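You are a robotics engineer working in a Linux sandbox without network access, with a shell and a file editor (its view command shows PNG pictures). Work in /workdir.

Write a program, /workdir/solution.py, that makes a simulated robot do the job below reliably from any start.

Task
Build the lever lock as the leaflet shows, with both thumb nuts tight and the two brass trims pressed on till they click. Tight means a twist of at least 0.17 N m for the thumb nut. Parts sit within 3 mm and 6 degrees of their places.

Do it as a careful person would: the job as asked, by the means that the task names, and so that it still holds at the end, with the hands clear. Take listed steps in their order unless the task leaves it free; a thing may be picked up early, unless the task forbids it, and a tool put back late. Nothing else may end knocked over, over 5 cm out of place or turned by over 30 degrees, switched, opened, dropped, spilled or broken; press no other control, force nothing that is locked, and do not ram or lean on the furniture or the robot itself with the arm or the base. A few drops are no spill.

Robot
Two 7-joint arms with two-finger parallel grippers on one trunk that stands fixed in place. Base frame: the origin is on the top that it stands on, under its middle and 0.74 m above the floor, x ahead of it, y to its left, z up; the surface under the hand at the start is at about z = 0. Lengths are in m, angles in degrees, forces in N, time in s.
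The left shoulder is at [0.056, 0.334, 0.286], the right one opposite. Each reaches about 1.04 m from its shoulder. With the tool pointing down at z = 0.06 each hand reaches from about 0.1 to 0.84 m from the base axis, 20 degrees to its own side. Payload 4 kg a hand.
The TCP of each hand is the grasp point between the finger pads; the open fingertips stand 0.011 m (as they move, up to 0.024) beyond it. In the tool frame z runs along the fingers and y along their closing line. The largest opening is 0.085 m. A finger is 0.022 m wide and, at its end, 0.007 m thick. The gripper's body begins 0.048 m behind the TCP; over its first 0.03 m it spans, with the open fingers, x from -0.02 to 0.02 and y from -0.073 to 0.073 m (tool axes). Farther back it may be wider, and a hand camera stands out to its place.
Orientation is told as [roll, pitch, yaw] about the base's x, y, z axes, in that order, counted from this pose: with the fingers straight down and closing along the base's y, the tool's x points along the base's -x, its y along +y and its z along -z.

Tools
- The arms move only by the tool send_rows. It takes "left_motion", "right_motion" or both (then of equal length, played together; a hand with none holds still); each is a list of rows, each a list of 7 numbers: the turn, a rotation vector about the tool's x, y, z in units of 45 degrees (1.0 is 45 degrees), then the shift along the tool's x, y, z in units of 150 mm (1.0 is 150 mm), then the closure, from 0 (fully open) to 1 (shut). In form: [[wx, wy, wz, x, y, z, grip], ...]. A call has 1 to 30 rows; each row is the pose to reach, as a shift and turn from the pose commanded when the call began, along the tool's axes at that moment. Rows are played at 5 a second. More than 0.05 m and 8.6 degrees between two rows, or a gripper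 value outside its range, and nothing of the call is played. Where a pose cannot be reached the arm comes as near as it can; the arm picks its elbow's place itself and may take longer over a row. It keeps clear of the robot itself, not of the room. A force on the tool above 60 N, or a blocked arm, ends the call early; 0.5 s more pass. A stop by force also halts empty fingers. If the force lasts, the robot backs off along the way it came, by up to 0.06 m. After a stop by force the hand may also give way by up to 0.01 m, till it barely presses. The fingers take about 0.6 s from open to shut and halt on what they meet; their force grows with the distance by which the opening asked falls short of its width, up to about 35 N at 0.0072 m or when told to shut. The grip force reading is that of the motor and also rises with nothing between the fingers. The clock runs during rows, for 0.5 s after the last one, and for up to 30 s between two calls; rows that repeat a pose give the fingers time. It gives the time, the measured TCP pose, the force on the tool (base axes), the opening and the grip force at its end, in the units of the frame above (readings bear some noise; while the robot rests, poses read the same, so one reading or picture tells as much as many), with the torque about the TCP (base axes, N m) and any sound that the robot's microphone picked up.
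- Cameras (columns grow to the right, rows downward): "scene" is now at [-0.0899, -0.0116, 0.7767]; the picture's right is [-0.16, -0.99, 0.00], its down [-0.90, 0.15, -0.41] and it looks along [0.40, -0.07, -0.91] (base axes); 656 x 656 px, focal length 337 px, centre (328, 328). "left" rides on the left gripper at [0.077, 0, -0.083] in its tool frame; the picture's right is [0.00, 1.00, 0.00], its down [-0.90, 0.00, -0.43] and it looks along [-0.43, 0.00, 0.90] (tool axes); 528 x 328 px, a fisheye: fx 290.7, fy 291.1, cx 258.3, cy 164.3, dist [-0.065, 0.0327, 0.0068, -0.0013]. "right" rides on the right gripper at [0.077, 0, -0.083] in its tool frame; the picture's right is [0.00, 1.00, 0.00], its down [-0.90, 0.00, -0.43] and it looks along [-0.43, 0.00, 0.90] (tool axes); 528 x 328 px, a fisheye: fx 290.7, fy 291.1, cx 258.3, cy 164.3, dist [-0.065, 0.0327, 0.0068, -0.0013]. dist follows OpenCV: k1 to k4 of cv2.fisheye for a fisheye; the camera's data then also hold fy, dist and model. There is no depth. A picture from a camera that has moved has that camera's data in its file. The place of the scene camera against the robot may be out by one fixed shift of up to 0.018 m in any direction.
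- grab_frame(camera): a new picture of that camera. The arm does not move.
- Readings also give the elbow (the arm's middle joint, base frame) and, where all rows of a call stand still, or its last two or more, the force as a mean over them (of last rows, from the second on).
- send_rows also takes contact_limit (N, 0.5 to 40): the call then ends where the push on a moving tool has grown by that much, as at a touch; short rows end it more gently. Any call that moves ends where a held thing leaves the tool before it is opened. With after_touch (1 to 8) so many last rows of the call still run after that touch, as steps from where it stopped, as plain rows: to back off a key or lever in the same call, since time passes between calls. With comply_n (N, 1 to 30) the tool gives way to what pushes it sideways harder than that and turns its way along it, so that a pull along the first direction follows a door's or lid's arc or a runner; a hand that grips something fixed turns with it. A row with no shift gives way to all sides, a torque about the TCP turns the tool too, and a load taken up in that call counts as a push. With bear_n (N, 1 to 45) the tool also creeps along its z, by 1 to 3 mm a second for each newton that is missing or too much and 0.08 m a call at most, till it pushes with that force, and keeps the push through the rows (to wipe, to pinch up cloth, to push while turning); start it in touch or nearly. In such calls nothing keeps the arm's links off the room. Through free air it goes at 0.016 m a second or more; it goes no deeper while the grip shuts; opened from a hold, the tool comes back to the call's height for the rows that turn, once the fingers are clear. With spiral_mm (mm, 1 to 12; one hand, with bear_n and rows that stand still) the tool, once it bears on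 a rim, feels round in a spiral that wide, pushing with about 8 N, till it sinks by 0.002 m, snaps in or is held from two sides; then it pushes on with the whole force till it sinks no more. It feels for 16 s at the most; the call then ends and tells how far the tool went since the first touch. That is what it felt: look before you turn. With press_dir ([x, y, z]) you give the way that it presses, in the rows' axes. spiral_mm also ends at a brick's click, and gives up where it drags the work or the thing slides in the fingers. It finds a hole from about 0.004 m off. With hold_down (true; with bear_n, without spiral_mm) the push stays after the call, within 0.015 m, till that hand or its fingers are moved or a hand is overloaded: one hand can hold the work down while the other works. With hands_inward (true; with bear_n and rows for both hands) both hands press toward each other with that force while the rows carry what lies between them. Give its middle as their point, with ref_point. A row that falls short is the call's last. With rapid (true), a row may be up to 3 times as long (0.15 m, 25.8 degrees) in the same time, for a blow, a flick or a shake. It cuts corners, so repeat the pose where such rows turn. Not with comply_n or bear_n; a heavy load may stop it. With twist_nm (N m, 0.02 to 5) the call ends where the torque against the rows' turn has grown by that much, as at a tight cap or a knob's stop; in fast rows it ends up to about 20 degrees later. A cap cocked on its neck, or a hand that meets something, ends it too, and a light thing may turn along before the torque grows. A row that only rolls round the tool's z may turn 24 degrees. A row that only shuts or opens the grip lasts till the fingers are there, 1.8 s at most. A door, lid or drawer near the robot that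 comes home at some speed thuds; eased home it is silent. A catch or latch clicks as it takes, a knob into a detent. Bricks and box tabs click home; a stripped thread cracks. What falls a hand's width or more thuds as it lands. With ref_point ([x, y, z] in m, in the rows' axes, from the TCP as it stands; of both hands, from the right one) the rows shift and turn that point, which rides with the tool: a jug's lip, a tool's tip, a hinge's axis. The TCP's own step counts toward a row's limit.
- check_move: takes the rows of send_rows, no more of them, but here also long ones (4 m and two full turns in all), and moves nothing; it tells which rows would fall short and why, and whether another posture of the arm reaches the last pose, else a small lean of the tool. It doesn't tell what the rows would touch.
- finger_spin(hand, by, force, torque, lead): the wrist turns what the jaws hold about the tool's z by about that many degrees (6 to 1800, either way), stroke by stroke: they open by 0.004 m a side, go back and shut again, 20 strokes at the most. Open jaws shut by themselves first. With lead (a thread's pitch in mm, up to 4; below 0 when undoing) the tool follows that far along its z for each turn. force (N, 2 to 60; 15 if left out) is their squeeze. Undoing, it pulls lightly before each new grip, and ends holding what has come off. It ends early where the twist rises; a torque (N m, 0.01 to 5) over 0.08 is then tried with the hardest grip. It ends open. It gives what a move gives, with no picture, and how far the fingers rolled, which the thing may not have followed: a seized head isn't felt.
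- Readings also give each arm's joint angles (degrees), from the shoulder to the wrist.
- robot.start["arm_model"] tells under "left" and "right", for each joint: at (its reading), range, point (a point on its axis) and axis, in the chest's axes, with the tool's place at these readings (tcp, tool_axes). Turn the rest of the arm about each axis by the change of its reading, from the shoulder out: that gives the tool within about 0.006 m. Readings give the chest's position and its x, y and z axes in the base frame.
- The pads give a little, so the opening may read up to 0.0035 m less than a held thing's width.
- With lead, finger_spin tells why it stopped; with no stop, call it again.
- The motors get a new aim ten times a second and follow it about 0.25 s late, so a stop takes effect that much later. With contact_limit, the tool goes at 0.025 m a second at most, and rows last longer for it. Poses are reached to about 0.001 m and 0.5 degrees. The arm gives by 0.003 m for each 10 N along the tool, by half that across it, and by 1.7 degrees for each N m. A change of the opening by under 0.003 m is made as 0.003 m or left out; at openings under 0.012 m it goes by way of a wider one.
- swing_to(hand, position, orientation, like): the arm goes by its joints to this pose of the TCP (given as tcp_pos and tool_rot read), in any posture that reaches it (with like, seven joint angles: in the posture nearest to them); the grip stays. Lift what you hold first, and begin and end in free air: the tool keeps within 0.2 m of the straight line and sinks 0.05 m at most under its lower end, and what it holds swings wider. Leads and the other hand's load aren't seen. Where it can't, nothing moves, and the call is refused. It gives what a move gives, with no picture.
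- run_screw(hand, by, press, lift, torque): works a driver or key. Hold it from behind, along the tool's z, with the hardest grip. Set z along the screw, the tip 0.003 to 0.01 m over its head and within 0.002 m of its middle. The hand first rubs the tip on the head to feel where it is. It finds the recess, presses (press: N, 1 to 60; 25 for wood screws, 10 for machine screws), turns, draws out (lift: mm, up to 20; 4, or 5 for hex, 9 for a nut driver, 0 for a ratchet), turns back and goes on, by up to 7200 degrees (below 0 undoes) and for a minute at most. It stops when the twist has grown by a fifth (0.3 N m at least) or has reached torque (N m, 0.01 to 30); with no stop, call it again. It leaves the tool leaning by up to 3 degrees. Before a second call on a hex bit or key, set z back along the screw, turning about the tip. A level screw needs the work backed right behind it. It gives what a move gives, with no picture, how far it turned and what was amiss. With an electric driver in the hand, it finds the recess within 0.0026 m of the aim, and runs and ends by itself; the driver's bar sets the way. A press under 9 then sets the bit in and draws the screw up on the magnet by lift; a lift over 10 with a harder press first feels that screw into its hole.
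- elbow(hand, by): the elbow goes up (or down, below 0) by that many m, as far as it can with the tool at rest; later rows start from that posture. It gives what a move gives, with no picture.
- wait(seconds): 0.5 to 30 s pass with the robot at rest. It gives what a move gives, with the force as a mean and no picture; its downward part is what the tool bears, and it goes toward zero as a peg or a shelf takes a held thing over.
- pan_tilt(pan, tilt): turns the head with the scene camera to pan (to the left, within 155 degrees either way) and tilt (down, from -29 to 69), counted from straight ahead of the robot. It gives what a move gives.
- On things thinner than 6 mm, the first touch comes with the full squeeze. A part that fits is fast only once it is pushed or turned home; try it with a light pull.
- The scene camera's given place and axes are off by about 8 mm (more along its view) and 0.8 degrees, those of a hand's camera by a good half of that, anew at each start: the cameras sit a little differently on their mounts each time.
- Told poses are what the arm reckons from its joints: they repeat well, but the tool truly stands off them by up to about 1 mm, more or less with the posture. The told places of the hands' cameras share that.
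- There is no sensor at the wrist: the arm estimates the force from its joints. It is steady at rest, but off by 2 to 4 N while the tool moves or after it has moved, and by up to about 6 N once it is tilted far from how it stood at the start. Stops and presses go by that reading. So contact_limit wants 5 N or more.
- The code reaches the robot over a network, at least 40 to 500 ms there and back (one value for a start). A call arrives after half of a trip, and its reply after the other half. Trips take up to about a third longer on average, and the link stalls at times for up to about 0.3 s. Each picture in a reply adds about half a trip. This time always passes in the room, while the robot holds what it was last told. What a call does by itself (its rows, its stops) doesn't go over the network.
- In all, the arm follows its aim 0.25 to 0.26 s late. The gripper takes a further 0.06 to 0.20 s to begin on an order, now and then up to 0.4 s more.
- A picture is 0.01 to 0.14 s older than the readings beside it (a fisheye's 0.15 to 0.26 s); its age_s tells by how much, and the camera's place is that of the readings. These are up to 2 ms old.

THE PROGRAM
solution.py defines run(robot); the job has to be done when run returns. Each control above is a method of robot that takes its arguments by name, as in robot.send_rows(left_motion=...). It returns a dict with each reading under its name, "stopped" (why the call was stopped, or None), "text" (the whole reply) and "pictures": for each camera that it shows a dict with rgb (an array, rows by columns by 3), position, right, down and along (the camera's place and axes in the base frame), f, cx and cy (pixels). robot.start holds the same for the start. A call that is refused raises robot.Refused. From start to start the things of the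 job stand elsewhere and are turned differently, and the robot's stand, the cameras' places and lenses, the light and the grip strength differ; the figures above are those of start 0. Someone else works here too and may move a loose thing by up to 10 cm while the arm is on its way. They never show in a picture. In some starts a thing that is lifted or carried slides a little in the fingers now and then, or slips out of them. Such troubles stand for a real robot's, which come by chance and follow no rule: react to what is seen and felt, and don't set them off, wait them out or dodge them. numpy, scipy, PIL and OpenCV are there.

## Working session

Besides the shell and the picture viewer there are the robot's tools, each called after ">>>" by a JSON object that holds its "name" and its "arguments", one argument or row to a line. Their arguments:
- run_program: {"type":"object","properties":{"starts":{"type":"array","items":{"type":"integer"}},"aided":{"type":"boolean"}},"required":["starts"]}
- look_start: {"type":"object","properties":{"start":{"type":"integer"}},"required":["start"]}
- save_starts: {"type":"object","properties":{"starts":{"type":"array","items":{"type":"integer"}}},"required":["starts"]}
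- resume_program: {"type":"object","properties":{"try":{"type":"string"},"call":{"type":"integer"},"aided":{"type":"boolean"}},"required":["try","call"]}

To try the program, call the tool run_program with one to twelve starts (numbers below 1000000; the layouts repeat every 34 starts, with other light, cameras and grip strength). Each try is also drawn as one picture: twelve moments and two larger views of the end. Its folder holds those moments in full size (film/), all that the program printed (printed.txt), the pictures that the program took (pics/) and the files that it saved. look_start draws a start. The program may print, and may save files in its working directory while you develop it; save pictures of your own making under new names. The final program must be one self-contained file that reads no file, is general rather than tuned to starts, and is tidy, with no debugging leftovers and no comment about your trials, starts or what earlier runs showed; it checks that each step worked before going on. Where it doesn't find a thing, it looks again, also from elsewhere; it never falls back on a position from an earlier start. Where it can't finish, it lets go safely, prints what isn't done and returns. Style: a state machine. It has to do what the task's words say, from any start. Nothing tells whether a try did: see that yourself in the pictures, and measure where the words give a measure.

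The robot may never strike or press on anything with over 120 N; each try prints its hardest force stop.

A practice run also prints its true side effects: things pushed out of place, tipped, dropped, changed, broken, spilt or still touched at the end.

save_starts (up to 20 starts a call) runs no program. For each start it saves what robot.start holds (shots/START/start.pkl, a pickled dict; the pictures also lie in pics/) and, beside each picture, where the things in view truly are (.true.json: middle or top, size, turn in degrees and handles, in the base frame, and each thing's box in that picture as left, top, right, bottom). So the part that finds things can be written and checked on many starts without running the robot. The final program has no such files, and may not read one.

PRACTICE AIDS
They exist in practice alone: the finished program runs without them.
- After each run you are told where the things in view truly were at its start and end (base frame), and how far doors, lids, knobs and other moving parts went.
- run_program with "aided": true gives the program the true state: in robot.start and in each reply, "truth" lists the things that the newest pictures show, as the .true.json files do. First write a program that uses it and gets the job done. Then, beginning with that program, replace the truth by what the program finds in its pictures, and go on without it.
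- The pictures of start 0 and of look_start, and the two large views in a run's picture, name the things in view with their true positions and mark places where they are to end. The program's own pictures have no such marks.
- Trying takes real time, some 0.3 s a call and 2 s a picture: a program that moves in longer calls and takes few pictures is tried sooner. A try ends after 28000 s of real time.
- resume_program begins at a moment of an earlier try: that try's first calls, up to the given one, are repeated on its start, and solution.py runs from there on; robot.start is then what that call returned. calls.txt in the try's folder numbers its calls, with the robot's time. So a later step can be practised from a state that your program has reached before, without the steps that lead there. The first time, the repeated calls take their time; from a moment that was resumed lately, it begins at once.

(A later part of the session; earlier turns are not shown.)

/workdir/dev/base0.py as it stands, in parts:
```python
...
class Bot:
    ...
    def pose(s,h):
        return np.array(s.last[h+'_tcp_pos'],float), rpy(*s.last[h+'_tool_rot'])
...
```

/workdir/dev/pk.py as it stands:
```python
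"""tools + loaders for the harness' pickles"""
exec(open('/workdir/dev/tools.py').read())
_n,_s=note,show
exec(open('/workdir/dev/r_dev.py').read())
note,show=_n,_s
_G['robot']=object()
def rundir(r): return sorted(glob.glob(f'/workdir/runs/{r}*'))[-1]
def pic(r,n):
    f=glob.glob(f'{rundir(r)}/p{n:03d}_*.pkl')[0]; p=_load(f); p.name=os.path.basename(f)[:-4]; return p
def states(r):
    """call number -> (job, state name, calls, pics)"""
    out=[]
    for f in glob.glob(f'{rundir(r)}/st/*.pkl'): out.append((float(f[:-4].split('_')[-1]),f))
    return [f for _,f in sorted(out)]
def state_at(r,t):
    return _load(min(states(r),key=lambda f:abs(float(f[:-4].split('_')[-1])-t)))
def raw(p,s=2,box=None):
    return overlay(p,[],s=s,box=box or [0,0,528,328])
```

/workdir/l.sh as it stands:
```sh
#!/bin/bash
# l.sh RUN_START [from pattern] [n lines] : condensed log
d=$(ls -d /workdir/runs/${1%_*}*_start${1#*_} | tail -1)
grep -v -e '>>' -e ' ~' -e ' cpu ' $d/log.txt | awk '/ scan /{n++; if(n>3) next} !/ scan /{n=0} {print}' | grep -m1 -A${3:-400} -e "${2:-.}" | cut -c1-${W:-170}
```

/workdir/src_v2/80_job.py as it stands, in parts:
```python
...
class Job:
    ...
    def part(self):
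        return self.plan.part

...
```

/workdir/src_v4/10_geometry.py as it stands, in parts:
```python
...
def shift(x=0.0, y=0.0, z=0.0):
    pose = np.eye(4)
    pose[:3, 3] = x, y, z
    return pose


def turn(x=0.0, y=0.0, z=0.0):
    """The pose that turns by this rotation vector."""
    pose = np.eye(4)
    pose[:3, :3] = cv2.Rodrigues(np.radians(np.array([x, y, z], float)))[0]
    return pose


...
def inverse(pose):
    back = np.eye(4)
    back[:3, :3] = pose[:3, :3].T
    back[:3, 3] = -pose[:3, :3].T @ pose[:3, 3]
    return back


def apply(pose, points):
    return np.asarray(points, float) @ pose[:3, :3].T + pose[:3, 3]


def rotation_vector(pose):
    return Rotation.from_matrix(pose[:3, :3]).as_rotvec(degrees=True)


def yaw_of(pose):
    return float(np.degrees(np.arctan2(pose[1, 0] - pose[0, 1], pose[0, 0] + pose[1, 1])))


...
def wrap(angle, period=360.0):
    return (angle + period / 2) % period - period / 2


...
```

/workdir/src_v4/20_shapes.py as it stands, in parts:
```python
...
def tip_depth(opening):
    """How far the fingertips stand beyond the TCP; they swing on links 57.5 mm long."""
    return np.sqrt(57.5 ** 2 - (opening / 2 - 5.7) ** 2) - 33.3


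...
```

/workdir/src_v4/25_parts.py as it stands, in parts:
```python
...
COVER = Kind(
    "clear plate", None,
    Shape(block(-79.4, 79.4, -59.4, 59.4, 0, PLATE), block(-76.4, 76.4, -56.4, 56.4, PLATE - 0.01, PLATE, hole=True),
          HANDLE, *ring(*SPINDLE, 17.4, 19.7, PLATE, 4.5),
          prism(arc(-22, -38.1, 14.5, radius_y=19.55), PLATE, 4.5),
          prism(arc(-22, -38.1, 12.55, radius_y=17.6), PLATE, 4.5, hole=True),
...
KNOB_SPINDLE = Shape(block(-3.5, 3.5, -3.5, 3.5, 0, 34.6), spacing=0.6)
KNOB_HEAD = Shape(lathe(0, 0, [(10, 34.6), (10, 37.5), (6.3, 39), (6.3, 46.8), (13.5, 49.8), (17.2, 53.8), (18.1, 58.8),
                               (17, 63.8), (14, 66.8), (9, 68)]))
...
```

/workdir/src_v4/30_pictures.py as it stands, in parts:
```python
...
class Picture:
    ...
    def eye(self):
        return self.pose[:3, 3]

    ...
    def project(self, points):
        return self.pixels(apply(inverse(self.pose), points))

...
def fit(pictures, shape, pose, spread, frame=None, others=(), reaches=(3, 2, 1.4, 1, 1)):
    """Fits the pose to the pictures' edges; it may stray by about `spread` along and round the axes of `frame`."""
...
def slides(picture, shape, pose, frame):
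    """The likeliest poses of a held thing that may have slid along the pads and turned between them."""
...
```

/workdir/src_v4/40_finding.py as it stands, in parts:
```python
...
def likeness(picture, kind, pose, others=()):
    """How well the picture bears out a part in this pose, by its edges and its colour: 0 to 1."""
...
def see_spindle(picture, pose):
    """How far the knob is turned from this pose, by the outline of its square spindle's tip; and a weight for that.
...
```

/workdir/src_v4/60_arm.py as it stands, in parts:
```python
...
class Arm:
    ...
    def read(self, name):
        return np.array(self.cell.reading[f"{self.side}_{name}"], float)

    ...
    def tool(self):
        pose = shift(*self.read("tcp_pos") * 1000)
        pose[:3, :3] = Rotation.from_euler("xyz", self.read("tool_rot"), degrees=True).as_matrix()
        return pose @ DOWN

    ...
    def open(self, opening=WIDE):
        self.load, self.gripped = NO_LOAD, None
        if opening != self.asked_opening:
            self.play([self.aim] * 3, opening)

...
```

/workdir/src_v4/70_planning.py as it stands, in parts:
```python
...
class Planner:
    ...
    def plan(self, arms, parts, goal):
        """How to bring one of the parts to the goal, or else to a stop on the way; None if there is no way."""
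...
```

View /workdir/v/m.png

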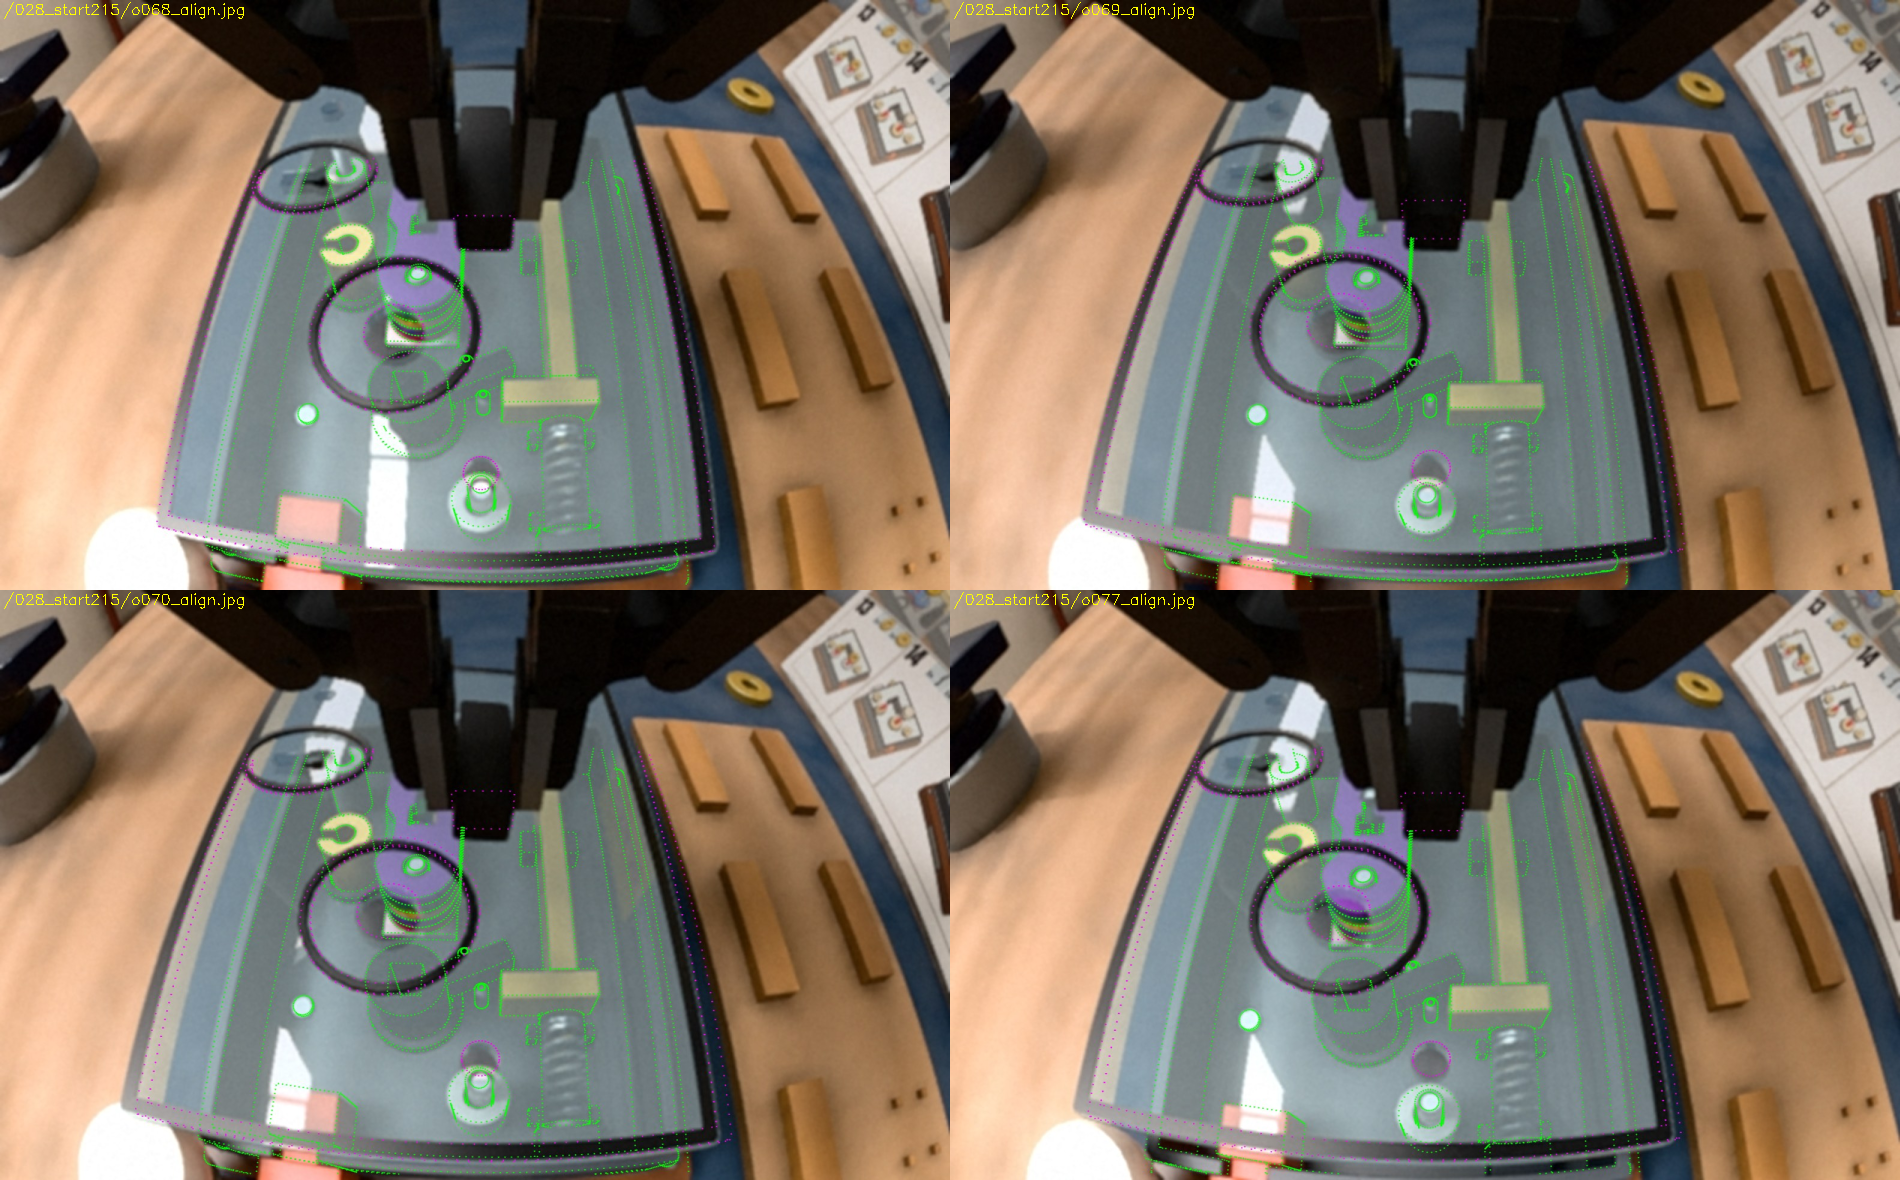

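```bash
cd /workdir && cat > /tmp/a.py <<'EOF'
exec(open('/workdir/dev/pk.py').read())
R='028_start215'
job,name,c,n=state_at(R,1078); print(name); h0=job.plan.held
for n in range(68,78):
    p=pic(R,n); grip=p.tool@shift(z=tip_depth(p.opening)-5); best=None
    for g in [p.tool@h0,*slides(p,COVER.shape,p.tool@h0,grip)]:
      for rx in (-6,0,6):
        q=grip@turn(x=rx)@inverse(grip)@g
        for _ in range(2): q=fit([p],COVER.shape,q,[3,2,3,4,4,4],grip,reaches=(5,3,2,1.4,1,1))
        w=likeness(p,COVER,q)
        if best is None or w>best[0]: best=w,q
    ch=inverse(grip)@best[1]@inverse(p.tool@h0)@grip
    print(n,p.opening,round(best[0],2),ch[:3,3],rotation_vector(ch),'in case',(inverse(job.bench.case)@best[1])[:3,3],rotation_vector(inverse(job.bench.case)@best[1]))
EOF
OMP_NUM_THREADS=1 python /tmp/a.py; awk '/^#5(4[3-9]|5[0-9]|6[0-6]) /{h=$0} /left_width/{if(h){print h,$0; h=""}}' runs/028_start215/text.txt | cut -c1-20,100-400 | head -0; awk '/^#/{split($1,a,"#"); n=a[2]; w=$2} n>=543&&n<=567&&/left_(width|ft_force|wrist_torque|tcp_pos)/{printf "%s ",$0; if(/width/) print n,w}' runs/028_start215/text.txt
```

```text
carry
68 14.0 0.75 [ 1.23 -0.07  3.72] [ 0.02 -2.31  0.04] in case [ 0.27  0.5  70.21] [-0.09  2.31 -0.03]
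69 14.4 0.55 [ 1.06  0.16 -0.18] [-1.24  0.39 -0.25] in case [ 0.64  0.3  77.53] [-0.88 -2.99  0.68]
70 14.4 0.58 [1.16 0.17 1.58] [-7.1  -0.01 -0.03] in case [ 0.59 -1.12 72.61] [-6.69  0.31  1.23]
71 14.4 0.55 [1.19 0.2  1.24] [-7.26  0.14 -0.25] in case [-0.62 -1.52 72.84] [-6.92 -0.32  1.16]
72 14.4 0.56 [1.27 0.2  1.12] [-7.08  0.32 -0.19] in case [ 1.74 -1.68 72.92] [-6.75 -0.51  1.27]
73 14.4 0.55 [ 1.36 -0.06  0.17] [-2.53  2.16 -0.22] in case [ 0.31 -1.51 72.74] [-2.26 -2.36  0.52]
74 14.4 0.57 [ 1.31 -0.08  0.39] [-2.36  2.48 -0.16] in case [ 1.89  0.91 74.28] [-2.3  -2.77  0.26]
75 14.4 0.6 [ 1.47 -0.11  0.11] [-2.49  2.22 -0.3 ] in case [-1.59 -0.51 74.36] [-2.12 -2.42  0.37]
76 14.4 0.6 [ 1.43 -0.06  0.16] [-2.23  2.35 -0.3 ] in case [ 3.75 -0.01 74.49] [-2.06 -2.34  0.26]
77 14.4 0.59 [ 1.38 -0.06  0.06] [-2.3   2.16 -0.37] in case [-3.33  0.34 73.64] [-1.81 -2.25  0.38]
left_tcp_pos: [0.2457, -0.3755, 0.0316] left_ft_force: [0.1, -1.2, 1.2] left_wrist_torque: [0.37, -0.1, 0.06] left_width: 0.014 543 send_rows
left_tcp_pos: [0.2456, -0.3765, 0.0525] left_ft_force: [0.1, -1.0, -2.9] left_wrist_torque: [0.13, -0.07, -0.14] left_width: 0.014 544 send_rows
left_tcp_pos: [0.2463, -0.376, 0.0643] left_ft_force: [1.3, -1.2, -3.6] left_wrist_torque: [0.05, 0.04, -0.08] left_width: 0.014 545 send_rows
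left_tcp_pos: [0.256, -0.3549, 0.0665] left_ft_force: [-0.3, -1.4, -1.2] left_wrist_torque: [0.2, -0.09, -0.03] left_width: 0.014 546 swing_to
left_tcp_pos: [0.2664, -0.3333, 0.1069] left_ft_force: [0.0, -2.0, -2.4] left_wrist_torque: [0.33, -0.17, -0.1] left_width: 0.014 547 swing_to
left_tcp_pos: [0.2747, -0.3107, 0.1086] left_ft_force: [0.5, -0.8, -3.6] left_wrist_torque: [0.0, -0.09, -0.09] left_width: 0.014 548 swing_to
left_tcp_pos: [0.2821, -0.287, 0.1084] left_ft_force: [0.5, -0.1, -2.8] left_wrist_torque: [0.0, 0.0, -0.12] left_width: 0.014 549 swing_to
left_tcp_pos: [0.2892, -0.263, 0.1081] left_ft_force: [-2.0, -1.4, -2.2] left_wrist_torque: [0.2, -0.36, -0.03] left_width: 0.014 550 swing_to
left_tcp_pos: [0.2943, -0.2377, 0.1076] left_ft_force: [1.2, -0.7, -1.2] left_wrist_torque: [0.0, 0.12, -0.01] left_width: 0.014 551 swing_to
left_tcp_pos: [0.2995, -0.2126, 0.1077] left_ft_force: [-1.0, -0.8, -0.8] left_wrist_torque: [-0.03, -0.28, -0.14] left_width: 0.014 552 swing_to
left_tcp_pos: [0.3026, -0.1864, 0.1053] left_ft_force: [-0.9, -1.0, -2.7] left_wrist_torque: [0.1, -0.11, 0.01] left_width: 0.014 553 swing_to
left_tcp_pos: [0.3044, -0.1605, 0.1074] left_ft_force: [0.5, -0.8, -1.9] left_wrist_torque: [0.0, 0.09, -0.11] left_width: 0.014 554 swing_to
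left_tcp_pos: [0.3062, -0.1333, 0.1094] left_ft_force: [0.6, -0.2, -2.7] left_wrist_torque: [0.0, 0.03, -0.18] left_width: 0.014 555 swing_to
left_tcp_pos: [0.305, -0.1068, 0.1102] left_ft_force: [-1.0, -1.5, -2.4] left_wrist_torque: [0.1, -0.18, -0.09] left_width: 0.014 556 swing_to
left_tcp_pos: [0.3056, -0.1068, 0.1057] left_ft_force: [-0.5, -0.8, 0.0] left_wrist_torque: [-0.01, 0.06, -0.12] left_width: 0.014 557 send_rows
left_tcp_pos: [0.3047, -0.1046, 0.1053] left_ft_force: [-1.2, -0.8, -3.3] left_wrist_torque: [0.04, -0.23, -0.06] left_width: 0.014 559 send_rows
left_tcp_pos: [0.3058, -0.1045, 0.0915] left_ft_force: [-0.6, 0.8, -2.1] left_wrist_torque: [-0.14, -0.17, -0.11] left_width: 0.0144 560 send_rows
left_tcp_pos: [0.3059, -0.1055, 0.0917] left_ft_force: [0.4, 0.3, -0.6] left_wrist_torque: [-0.23, 0.19, -0.14] left_width: 0.0144 561 send_rows
left_tcp_pos: [0.3056, -0.1045, 0.1085] left_ft_force: [-1.0, -1.0, -3.2] left_wrist_torque: [0.07, -0.19, -0.13] left_width: 0.0144 562 send_rows
left_tcp_pos: [0.3055, -0.1063, 0.1011] left_ft_force: [-1.4, -0.3, -0.5] left_wrist_torque: [-0.07, -0.15, -0.11] left_width: 0.0144 564 send_rows
left_tcp_pos: [0.3054, -0.1063, 0.092] left_ft_force: [0.3, -0.4, -0.2] left_wrist_torque: [0.14, 0.04, -0.15] left_width: 0.0144 565 send_rows
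left_tcp_pos: [0.3057, -0.1068, 0.0916] left_ft_force: [-1.2, 0.6, 0.9] left_wrist_torque: [-0.23, -0.05, -0.17] left_width: 0.0144 566 send_rows
left_tcp_pos: [0.3053, -0.1062, 0.1043] left_ft_force: [-0.3, 0.0, -3.5] left_wrist_torque: [-0.02, 0.04, -0.24] left_width: 0.0144 567 send_rows
```

```bash
cd /workdir && cat > /tmp/a.py <<'EOF'
import json,glob,numpy as np,re
np.set_printoptions(precision=2,suppress=True,linewidth=200)
E=[];F=[]
for d in sorted(glob.glob('runs/02[678]_*')):
    try: A={a[0]:a for a in map(json.loads,open(d+'/aims.txt'))}
    except FileNotFoundError: continue
    L=open(d+'/log.txt').read().split('\n'); kind=''
    for l in L:
        w=l.split()
        if len(w)>3 and w[2]=='plan': kind=' '.join(w[3:5])
        if len(w)>2 and w[2]=='down':
            c=int(w[0]); a,b=A.get(c-1),A.get(c)
            if a and b and not a[2] and not b[2]:
                E.append(np.r_[(np.array(a[4])-a[3])[:3,3],(np.array(b[4])-b[3])[:3,3]])
        if len(w)>2 and w[2]=='insert':
            c=int(w[0]); k=c
            while k in A and (k==c or A[k][2] and abs(np.array(A[k][3])[2,3]-np.array(A[c][3])[2,3])<0.01 or abs(np.array(A[k][3])[2,3]-np.array(A[c][3])[2,3])<0.01): k-=1
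            if k in A: F.append((d[-3:],kind,(np.array(A[k][4])-A[k][3])[:3,3],(np.array(A[c][4])-A[c][3])[:3,3]+(0,0,-2)))
E=np.array(E); print(len(E),E.std(0),E.mean(0)); print(np.corrcoef(E.T)[:3,3:]); print('after comp',(E[:,3:]-E[:,:3]).std(0),(E[:,3:]-0.5*E[:,:3]).std(0))
print(np.percentile(np.hypot(E[:,3],E[:,4]),[50,90,99]))
a=np.array([f[2] for f in F]); b=np.array([f[3] for f in F]); print(len(F),a.std(0),b.std(0),np.percentile(np.hypot(a[:,0],a[:,1]),[50,90,99]))
for f in F:
    if f[0]=='215' and 'clear' in f[1]: print(f)
EOF
python /tmp/a.py; for d in runs/02[68]_*; do awk -v r=${d: -3} '$3=="plan"{k=$4" "$5} $3=="insert"{gsub(/[\[\]]/,""); g=$6; if(g>1.2 && k!~/thumb/) printf "%s %s %.1f; ", r,k,g}' $d/log.txt; done | fold -w 200
```

```text
695 [0.28 0.28 0.47 0.28 0.26 0.46] [-0.01 -0.02 -0.11  0.02  0.01 -0.1 ]
[[ 0.32 -0.12  0.11]
 [-0.02  0.15  0.  ]
 [ 0.17  0.03  0.6 ]]
after comp [0.33 0.35 0.41] [0.27 0.28 0.37]
[0.3  0.56 0.87]
717 [0.34 0.32 3.73] [0.35 0.32 5.1 ] [0.39 0.68 1.03]
('215', 'clear plate', array([-0.52,  0.06,  0.56]), array([ 0.68, -0.84, 10.16]))
('215', 'clear plate', array([ 0.42, -0.24,  0.14]), array([ 0.62, -0.74, 13.84]))
('215', 'clear plate', array([-0.09,  0.43, -0.83]), array([ 0.81, -0.87, 14.07]))
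('215', 'clear plate', array([-0.11, -0.18,  0.18]), array([ 0.59,  0.22, 13.98]))
('215', 'clear plate', array([ 0.46,  0.17, -0.34]), array([-0.24, -0.13, 17.26]))
('215', 'clear plate', array([-0.06, -0.51,  0.11]), array([ 0.24, -0.71, 13.01]))
('215', 'clear plate', array([-0.11, -0.08,  0.51]), array([ 0.49, -0.28, 16.01]))
('215', 'clear plate', array([ 0.12, -0.11,  0.45]), array([ 0.32, -0.31, 15.65]))
('215', 'clear plate', array([ 0.64,  0.47, -0.09]), array([ 0.04, -0.03, 16.31]))
('215', 'clear plate', array([-0.18,  0.39, -0.67]), array([ 0.52, -0.11, 14.93]))
136 latch bolt 1.3; 138 spring right 1.7; 138 oval trim 1.4; 138 round trim 2.7; 139 oval trim 1.4; 139 round trim 2.8; 141 oval trim 1.7; 143 key barrel 3.0; 143 key barrel 3.7; 143 key barrel 3.1; 1
43 key barrel 4.6; 143 key barrel 4.4; 143 key barrel 4.3; 143 key barrel 4.3; 143 key barrel 4.4; 143 key barrel 4.4; 143 key barrel 4.2; 143 key barrel 4.1; 143 key barrel 4.6; 143 key barrel 1.8; 1
43 key barrel 3.6; 143 key barrel 2.1; 143 key barrel 2.6; 143 key barrel 2.7; 143 key barrel 2.9; 143 key barrel 3.0; 143 key barrel 3.2; 143 clear plate 7.3; 143 oval trim 1.2; 143 round trim 3.1; 1
43 round trim 2.9; 143 key left 19.2; 143 key left 19.2; 143 key left 19.1; 143 key left 19.1; 143 key left 19.3; 143 key left 18.8; 143 key left 19.0; 143 key left 35.9; 143 key left 34.8; 143 key le
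ft 37.5; 144 key barrel 2.7; 144 oval trim 1.9; 144 round trim 2.7; 145 oval trim 1.6; 145 round trim 2.5; 146 snib left 1.5; 146 oval trim 1.4; 146 round trim 1.6; 150 oval trim 2.1; 150 round trim 1
.9; 152 oval trim 1.6; 215 snib left 1.7; 215 snib left 2.0; 215 snib left 27.0; 215 snib left 1.9; 215 snib left 2.7; 215 snib left 2.2; 215 snib left 28.3; 215 snib left 2.6; 215 snib left 28.2; 215
 snib left 3.4; 215 snib left 3.9; 215 clear plate 10.2; 215 clear plate 13.8; 215 clear plate 14.1; 215 clear plate 14.0; 215 clear plate 17.3; 215 clear plate 13.0; 215 clear plate 16.0; 215 clear p
late 15.7; 215 clear plate 16.3; 215 clear plate 14.9; 219 oval trim 2.0; 219 knob left 17.6; 219 knob left 18.1; 219 knob left 18.1; 219 knob left 18.9; 219 knob left 18.4; 219 knob left 19.9; 219 kn
ob left 34.5; 219 knob left 1.6; 229 spring left 8.4; 229 spring left 8.0; 229 oval trim 1.7; 229 round trim 2.2; 230 spring left 2.6; 230 round trim 2.1; 231 oval trim 1.6; 231 round trim 2.2; 233 ke
y barrel 3.3; 233 oval trim 2.0; 233 round trim 2.5; 234 round trim 3.6; 234 round trim 3.7; 234 round trim 3.9; 234 round trim 3.8; 234 round trim 3.5; 234 round trim 4.2; 234 round trim 4.2; 234 rou
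nd trim 3.8; 234 round trim 3.8; 234 round trim 3.6; 234 round trim 1.8; 235 key barrel 3.0; 235 oval trim 1.8; 236 oval trim 2.2; 236 round trim 2.4; 237 dead bolt 12.4; 237 oval trim 1.7; 237 round 
trim 2.8; 
```

```bash
cd /workdir && W=230 ./l.sh 028_219 "plan follower" 42 | grep -v "s held "; echo ...; W=230 ./l.sh 028_219 "plan knob" 45 | grep -v "s held "
```

```text
111 238s plan follower right 6.97 True 15.00 15.00 3.48 1.69 21.80 0.00
118 273s close look 0.43 [0.29 -0.75 -0.00] [0.00 0.00 -15.76] 0
119 275s REFUSED swing_to swing_to was refused: it found no way there; nothing moved {'hand': 'right', 'position': [0.244, 0.262, 0.2], 'orientation': [-0.001, -0.005, -111.503], 'like': [72.62, 47.718, -0.0, 53.177, 0.0, 79.105, 
124 285s identify [0.26 0.37 0.46 0.59 0.43 0.26]
124 285s examined 0.59 [188.38 16.87 37.04] [28.07 -343.52 26.04] 149.77 [48.30 150.56]
124 285s plan follower right 33.52 False 52.60 25.00 8.23 3.96 21.80 99.00
127 305s close look 0.12 [0.08 -0.21 0.10] [0.05 -0.02 -0.09] 1
130 314s scan 58 55 ['follower']
132 322s scan 3 3 []
139 338s identify [0.19 0.52 0.44 0.31 0.27 0.17]
139 338s examined 0.52 [39.77 -165.86 27.99] [-21.30 -0.84 2.82] 109.49 [277.36 110.85]
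139 338s plan follower right 7.79 False 47.57 42.00 4.60 4.85 22.00 48.00
145 371s close look 0.26 [0.05 -0.07 0.10] [-0.57 -0.08 0.20] 2
149 379s scan 58 56 []
154 391s identify [0.32 0.44 0.25 0.28 0.32 0.24]
154 391s examined 0.32 [234.42 -252.07 73.94] [201.19 -81.71 47.81] 89.96 [321.96 91.26]
161 424s identify [0.33 0.42 0.09]
161 424s examined 0.33 [53.14 -178.13 23.53] [0.82 0.27 -0.00] 89.52 [280.83 120.68]
164 440s scan 632 201 ['follower']
166 451s scan 431 168 ['follower']
169 460s scan 263 68 ['follower']
175 487s identify [0.19 0.40 0.46 0.52 0.28]
175 487s examined 0.46 [147.14 182.28 55.98] [-13.99 -180.33 44.98] 90.48 [128.43 174.19]
175 487s plan follower right 5.24 False 5.09 42.00 1.57 4.59 22.00 61.76
182 517s close look 0.40 [0.23 -0.08 -0.20] [-0.18 -0.46 -0.00] 1
185 523s down [-0.22 0.14 -0.01] 32.00 32.50
186 524s closed 0.00 22.00
187 526s TROUBLE grasp the fingers did not close on it
196 537s identify [0.15 0.33 0.15 0.36 0.37 0.28]
196 537s examined 0.37 [239.23 115.42 49.25] [91.81 -66.94 -6.73] 117.03 [69.87 154.83]
199 565s scan 57 53 ['follower']
201 573s scan 4 4 ['follower']
207 587s identify [0.18 0.28 0.35 0.39 0.32 0.29]
207 587s examined 0.39 [234.69 34.57 54.20] [92.30 -61.47 0.04] 37.46 [54.89 104.54]
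215 615s identify [0.29 0.38 0.37 0.28 0.31 0.30]
215 615s examined 0.38 [242.82 147.43 54.29] [4.69 3.80 2.72] 87.85 [98.36 128.43]
223 643s identify [0.18 0.32 0.39 0.37 0.35]
223 643s examined 0.37 [202.70 158.49 66.56] [58.34 79.18 9.75] 122.14 [99.81 138.86]
227 669s scan 28 26 ['follower']
235 685s identify [0.18 0.30 0.45 0.45 0.30 0.30]
235 685s examined 0.45 [235.77 25.34 44.02] [88.28 -86.88 -1.91] 136.18 [58.54 136.80]
242 709s identify [0.27 0.37 0.23 0.46 0.21 0.34]
242 709s examined 0.46 [142.71 41.18 53.22] [-82.91 8.32 -3.46] 88.04 [59.60 126.34]
...
876 2136s plan knob left 1.15 True 0.00 0.00 1.10 0.05 36 0.00
881 2146s close look 0.76 [-0.76 0.14 0.00] [-0.00 0.00 3.26] 0
884 2153s down [0.19 0.46 -0.27] 46 46.50
885 2154s closed 35.50 36 [-0.70 0.70 2.00]
900 2170s gauge [0.00 0.30 -16.70 0.58 -18.45 0.64 -19.05 0.52 -3.00 0.60 -10.75 0.50 -16.70 0.69 -3.41 0.55] -17.77
912 2183s align 0.49 [-0.14 0.97 -0.07] held 0.60 [0.24 -0.05 -0.44] [-0.22 0.16 -0.00]
915 2190s insert [0.09 -0.04 17.63] [0.20 2.20 2.30]
917 2192s align 0.49 [0.04 1.04 0.25] held 0.42 [0.26 -0.06 -0.45] [-0.20 -0.01 0.00]
920 2200s insert [0.04 0.21 18.06] [-0.20 0.60 3.70]
922 2202s align 0.50 [-0.07 1.11 0.23] held 0.42 [0.18 -0.11 -0.31] [-0.14 0.01 0.00]
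925 2209s insert [0.23 0.62 18.11] [-0.60 -0.10 1.60]
927 2211s align 0.49 [0.02 1.05 0.16] held 0.44 [0.15 -0.10 -0.23] [-0.15 0.17 -0.00]
930 2218s insert [-0.13 -0.39 18.90] [-1.30 -1.00 2.30]
932 2220s align 0.50 [-0.13 0.91 0.24] held 0.44 [-0.13 -0.06 0.05] [-0.35 -0.33 0.01]
935 2227s insert [0.03 0.71 18.36] [-0.70 -1.40 2.20]
937 2229s align 0.50 [-0.02 0.96 0.17] held 0.44 [0.03 -0.09 -0.12] [-0.09 -0.18 0.00]
940 2236s insert [-0.48 0.57 19.86] [0.30 0.40 2.20]
942 2238s align 0.50 [-0.13 1.10 0.04] held 0.45 [0.28 -0.03 -0.25] [0.16 0.49 -0.01]
945 2244s insert [0.11 1.45 34.55] [0.50 -0.40 1.40]
947 2244s align 0.45 [-0.20 0.53 -0.17] held 0.41 [0.17 0.02 -0.20] [0.03 0.54 -0.01]
950 2255s insert [-0.11 0.11 1.56] [-1.00 0.50 2.30]
956 2261s sits 1.43 [0.26 0.96 -0.22] [-0.13 0.08 -0.06]
```

```bash
cd /workdir && for s in 231 233 234 219; do grep -h -B2 -A1 REFUSED runs/028_start$s/log.txt | grep -v TROUBLE | cut -c1-290; echo; done; W=200 ./l.sh 028_236 "plan thumb nut" 32; grep -m22 "~stroke" runs/028_start236/log.txt | tail -3; grep -B8 "did not run down" runs/028_start236/log.txt | cut -c1-150
```

```text
332 648s close look 0.70 [0.15 0.09 0.00] [0.00 0.00 -7.60] 0
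332 648s >> grasp 11
335 651s REFUSED send_rows send_rows was refused: row 1 steps farther than a row can; nothing moved {'contact_limit': 6}

540 1196s cpu 12.92
540 1196s >> approach 15
544 1221s REFUSED swing_to swing_to was refused: it found no way there; nothing moved {'hand': 'right', 'position': [0.136, 0.406, 0.14], 'orientation': [-0.0, 15.0, -48.847], 'like': [79.054, 63.168, -0.011, 33.609, -12.239, 74.229, 54.506]}
--
546 1223s cpu 13.98
546 1223s >> approach 15
547 1239s REFUSED swing_to swing_to was refused: it found no way there; nothing moved {'hand': 'right', 'position': [0.135, 0.405, 0.14], 'orientation': [-0.0, 15.0, -63.847], 'like': [80.385, 59.787, -0.016, 41.01, -9.425, 67.221, 38.507]}

55 186s plan latch bolt right 5.40 True 5.00 5.00 2.02 2.08 8.00 0.00
55 186s >> approach 1
57 195s REFUSED swing_to swing_to was refused: it found no way there; nothing moved {'hand': 'right', 'position': [0.068, 0.198, 0.14], 'orientation': [0.0, 5.0, -135.244], 'like': [79.666, 38.033, -18.9, 87.297, 18.962, 54.405, -60.543]}
--
378 717s plan key barrel right 6.76 True 15.00 15.00 3.19 3.56 17.80 0.00
378 717s >> approach 12
382 729s REFUSED swing_to swing_to was refused: it found no way there; nothing moved {'hand': 'right', 'position': [0.138, 0.426, 0.14], 'orientation': [-0.0, 15.0, -69.69], 'like': [77.929, 64.286, -13.051, 32.273, 5.043, 70.687, 26.901]}
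--
384 730s plan key barrel right 6.86 True 15.00 15.00 3.48 3.38 17.80 0.00
384 730s >> approach 12
384 730s REFUSED swing_to swing_to was refused: it found no way there; nothing moved {'hand': 'right', 'position': [0.138, 0.426, 0.14], 'orientation': [0.0, -15.0, 110.31], 'like': [77.926, 64.281, -13.051, 32.287, 5.043, 70.678, -153.098]}

118 273s >> choose 3
118 273s >> examine 3
119 275s REFUSED swing_to swing_to was refused: it found no way there; nothing moved {'hand': 'right', 'position': [0.244, 0.262, 0.2], 'orientation': [-0.001, -0.005, -111.503], 'like': [72.62, 47.718, -0.0, 53.177, 0.0, 79.105, -4.131]}
124 285s identify [0.26 0.37 0.46 0.59 0.43 0.26]
--
305 914s cpu 15.66
305 914s >> approach 3
308 939s REFUSED swing_to swing_to was refused: it found no way there; nothing moved {'hand': 'right', 'position': [0.149, 0.363, 0.14], 'orientation': [0.876, -10.688, 158.495], 'like': [77.875, 64.053, -0.003, 30.663, -10.733, 84.493, -98.347]}

399 776s plan thumb nut right 1.50 True 0.00 0.00 1.50 0.00 23.40 0.00
404 795s close look 0.89 [1.14 -0.87 0.00] [-0.00 0.00 8.93] 0
404 795s plan thumb nut right 1.39 True 0.00 0.00 1.39 0.00 23.40 0.00
408 804s close look 0.89 [0.02 -0.05 0.00] [-0.00 0.00 -4.18] 1
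411 810s down [0.23 -0.11 0.21] 33.40 33.60
412 812s closed 23.20 23.40 [-0.10 1.00 -0.30]
425 827s held [0.99 0.71 0.73 0.67]
425 827s align 0.46 [-0.49 -0.06 0.27] held 0.99 [0.35 -0.05 -0.32] [-0.08 0.10 0.16]
428 833s insert [-0.13 0.36 6.99] [1.00 0.40 0.30]
454 1021s tight 0.32
459 1028s plan thumb nut right 13.55 True 20.00 20.00 9.88 1.68 23.40 0.00
464 1070s close look 0.91 [0.14 0.64 0.00] [0.00 -0.00 -7.44] 0
464 1070s plan thumb nut right 12.29 True 28.00 28.00 5.26 3.73 23.40 0.00
467 1107s down [0.31 -0.26 -0.25] 27.90 26.80
468 1108s closed 23.20 23.40 [0.60 -1.30 -0.20]
469 1110s high carry
474 1126s held [1.08 0.84 0.83 0.72]
474 1126s align 0.56 [-0.40 0.24 -0.14] held 1.08 [0.47 -0.13 -0.63] [0.07 -0.71 -0.14]
477 1133s insert [-0.52 0.49 7.64] [0.60 0.50 0.80]
503 1322s !! send_rows stopped in row 24 (right hand): the held thing left the tool; the commanded pose is now the measured one []
504 1324s TROUBLE screw it did not run down tight
513 1338s identify [0.90 0.82]
513 1338s examined 0.90 [469.65 5.14 58.24] [-0.52 -0.14 0.00] 0.00 [1.38 0.30]
513 1338s plan thumb nut right 0.03 True 0.00 0.00 0.01 0.01 23.40 0.00
517 1346s close look 0.93 [-0.06 -0.16 0.00] [-0.00 -0.00 0.04] 2
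520 1352s down [-0.03 -0.23 0.18] 33.40 33.20
521 1354s closed 22.80 23.40 [-0.40 -0.50 0.80]
527 1382s tight 0.04
532 1390s plan oval trim right 4.16 True 0.00 0.00 1.06 0.10 34 0.00
536 1398s close look 0.77 [0.26 0.06 0.00] [0.00 -0.00 2.84] 0
539 1404s down [-0.02 0.24 -0.48] 40 39.60
540 1406s closed 34.00 34 [0.00 1.20 1.20]
554 1425s held [0.96 0.72 0.72 0.68]
449 984s ~stroke 1.66 -0.01 -0.06 0.02 [1.10 2.00 0.20] 23.20
450 991s ~stroke 1.39 -0.00 -0.06 0.03 [-0.10 -0.20 -0.40] 23.20
451 999s ~stroke 1.12 0.40 0.74 0.36 [-0.80 -1.20 2.60] 22.80
496 1270s ~stroke 2.84 -0.03 -0.16 0.04 [0.90 2.50 -0.60] 23.20
497 1277s ~stroke 2.57 0.02 0.04 0.01 [-3.00 -0.60 0.40] 22.80
498 1285s ~stroke 2.30 -0.04 -0.11 -0.01 [-0.80 1.10 0.20] 22.80
499 1292s ~stroke 2.04 -0.02 -0.12 0.02 [-2.80 -0.10 -0.60] 23.20
500 1299s ~stroke 1.77 -0.05 -0.06 -0.06 [0.00 0.90 0.10] 23.20
501 1307s ~stroke 1.50 -0.07 -0.36 0.07 [3.50 3.90 -0.30] 22.80
502 1315s ~stroke 1.24 -0.02 -0.19 0.07 [2.80 4.40 -1.00] 22.80
503 1322s !! send_rows stopped in row 24 (right hand): the held thing left the tool; the commanded pose is now the measured one []
504 1324s TROUBLE screw it did not run down tight
```

```bash
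cd /workdir && cat > /tmp/a.py <<'EOF'
exec(open('/workdir/dev/pk.py').read())
R='028_start219'
job,name,c,n=state_at(R,2155); print(name,n); h0=job.plan.held
print('believed yaw',yaw_of(job.plan.part.pose),'true -15')
ims=[]
for k in range(n+1,n+8):
    p=pic(R,k); pose=fit([p],KNOB_HEAD,p.tool@h0,[1,1,1,.5,.5,0]); c=p.project(apply(pose,[0,0,4])).astype(int)
    e=apply(inverse(pose),p.eye); print(p.name,p.opening,see_spindle(p,pose),np.degrees(np.arctan2(e[1],e[0])),p.eye[2]-pose[2,3])
    im=cv2.resize(p.rgb[c[1]-22:c[1]+22,c[0]-22:c[0]+22,::-1],None,fx=10,fy=10,interpolation=cv2.INTER_CUBIC)
    for y,col in ((wrap(-15-yaw_of(job.plan.part.pose),90),(0,255,0)),):
        q=(p.project(apply(pose@turn(z=y),KNOB_SPINDLE.solids[0][0][0]))-c+22)*10+4.5
        for x in q: cv2.circle(im,tuple(x.astype(int)),3,col,-1)
    ims.append(cv2.rotate(im,cv2.ROTATE_180))
ims.append(ims[0]*0)
cv2.imwrite('v/m.png',np.vstack([np.hstack(ims[:4]),np.hstack(ims[4:])]))
EOF
OMP_NUM_THREADS=1 python /tmp/a.py; awk '/^#33[2-6] /{p=1} /^#337/{p=0} p' runs/028_start231/text.txt | grep -e '^#' -e tcp_pos -e tool_rot -e stopped | cut -c1-200; grep -E '^\[33[2-6],' runs/028_start231/aims.txt | cut -c1-420
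```

```text
gauge 118
believed yaw -6.6904295025289 true -15
p119_gauge 35.5 (np.float64(-16.69904311096838), np.float64(0.58162600414944)) 140.32953341478768 161.58325467715648
p120_gauge 35.5 (np.float64(-18.451485753760956), np.float64(0.6391915794342906)) 140.2790800138206 161.60233318351982
p121_gauge 35.5 (np.float64(-19.051548250236845), np.float64(0.5175907277784774)) 140.00512419563842 161.57456681994046
p122_gauge 35.5 (np.float64(-3.0034824697612166), np.float64(0.5977532630625982)) 140.19269410615465 161.35274957527616
p123_gauge 35.5 (np.float64(-10.75445420540018), np.float64(0.49669261416266425)) 139.900894350889 162.06300842685874
p124_gauge 35.5 (np.float64(-16.69671970234655), np.float64(0.6861739593152921)) 140.34297381798643 161.5644028212036
p125_gauge 35.5 (np.float64(-3.4089906105403713), np.float64(0.5464432685534134)) 140.03917995177943 161.49650778340384
#332 grab_frame {'camera': 'left'}
#333 send_rows {}
left_tcp_pos: [0.1395, -0.3605, 0.1074]
left_tool_rot: [0.1, -20.2, -165.1]
right_tcp_pos: [0.2307, -0.4342, 0.4796]
right_tool_rot: [0.3, 0.0, 118.2]
#334 send_rows {}
left_tcp_pos: [0.1395, -0.3604, 0.1065]
left_tool_rot: [0.1, -20.2, -165.1]
right_tcp_pos: [0.2307, -0.4342, 0.4796]
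right_tool_rot: [0.3, 0.0, 118.2]
#335 send_rows {'contact_limit': 6}
left_tcp_pos: [0.1395, -0.3604, 0.1064]
left_tool_rot: [0.1, -20.2, -165.1]
right_tcp_pos: [0.2307, -0.4342, 0.4796]
right_tool_rot: [0.3, 0.0, 118.2]
[333, "left", false, [[0.9317571593076744, 0.1296846024994573, -0.3391319801396668, 139.70254905341625], [0.12186369791340992, -0.9915552954195471, -0.04435465315301039, -360.4599170896895], [-0.34202022631675266, -1.1155659074471178e-07, -0.9396925905796134, 61.73051544206997], [0.0, 0.0, 0.0, 1.0]], [[0.9069372078048026, 0.2577147965108444, -0.333238630351588, 139.5], [0.24131733229835878, -0.9662196441212669, -0.0
[334, "left", false, [[0.9317571593076741, 0.1296846024994572, -0.3391319801396666, 139.70254901191362], [0.12186369791340983, -0.9915552954195469, -0.04435465315301034, -360.4599167723645], [-0.3420202263167526, -1.1155659074840673e-07, -0.9396925905796133, 58.86176957145219], [0.0, 0.0, 0.0, 1.0]], [[0.9069372078048026, 0.2577147965108444, -0.333238630351588, 139.5], [0.24131733229835878, -0.9662196441212669, -0.09
[335, "left", false, [[0.927832939621084, 0.1568954136217879, -0.33839306337238323, 139.65990680479032], [0.1472655399326524, -0.9876151492031033, -0.05412187924375863, -360.44730034572655], [-0.3426935904017495, 0.0003824251295556347, -0.9394471548994006, 47.471459559552756], [0.0, 0.0, 0.0, 1.0]], [[0.9069372078048026, 0.2577147965108444, -0.333238630351588, 139.5], [0.24131733229835878, -0.9662196441212669, -0.090
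```

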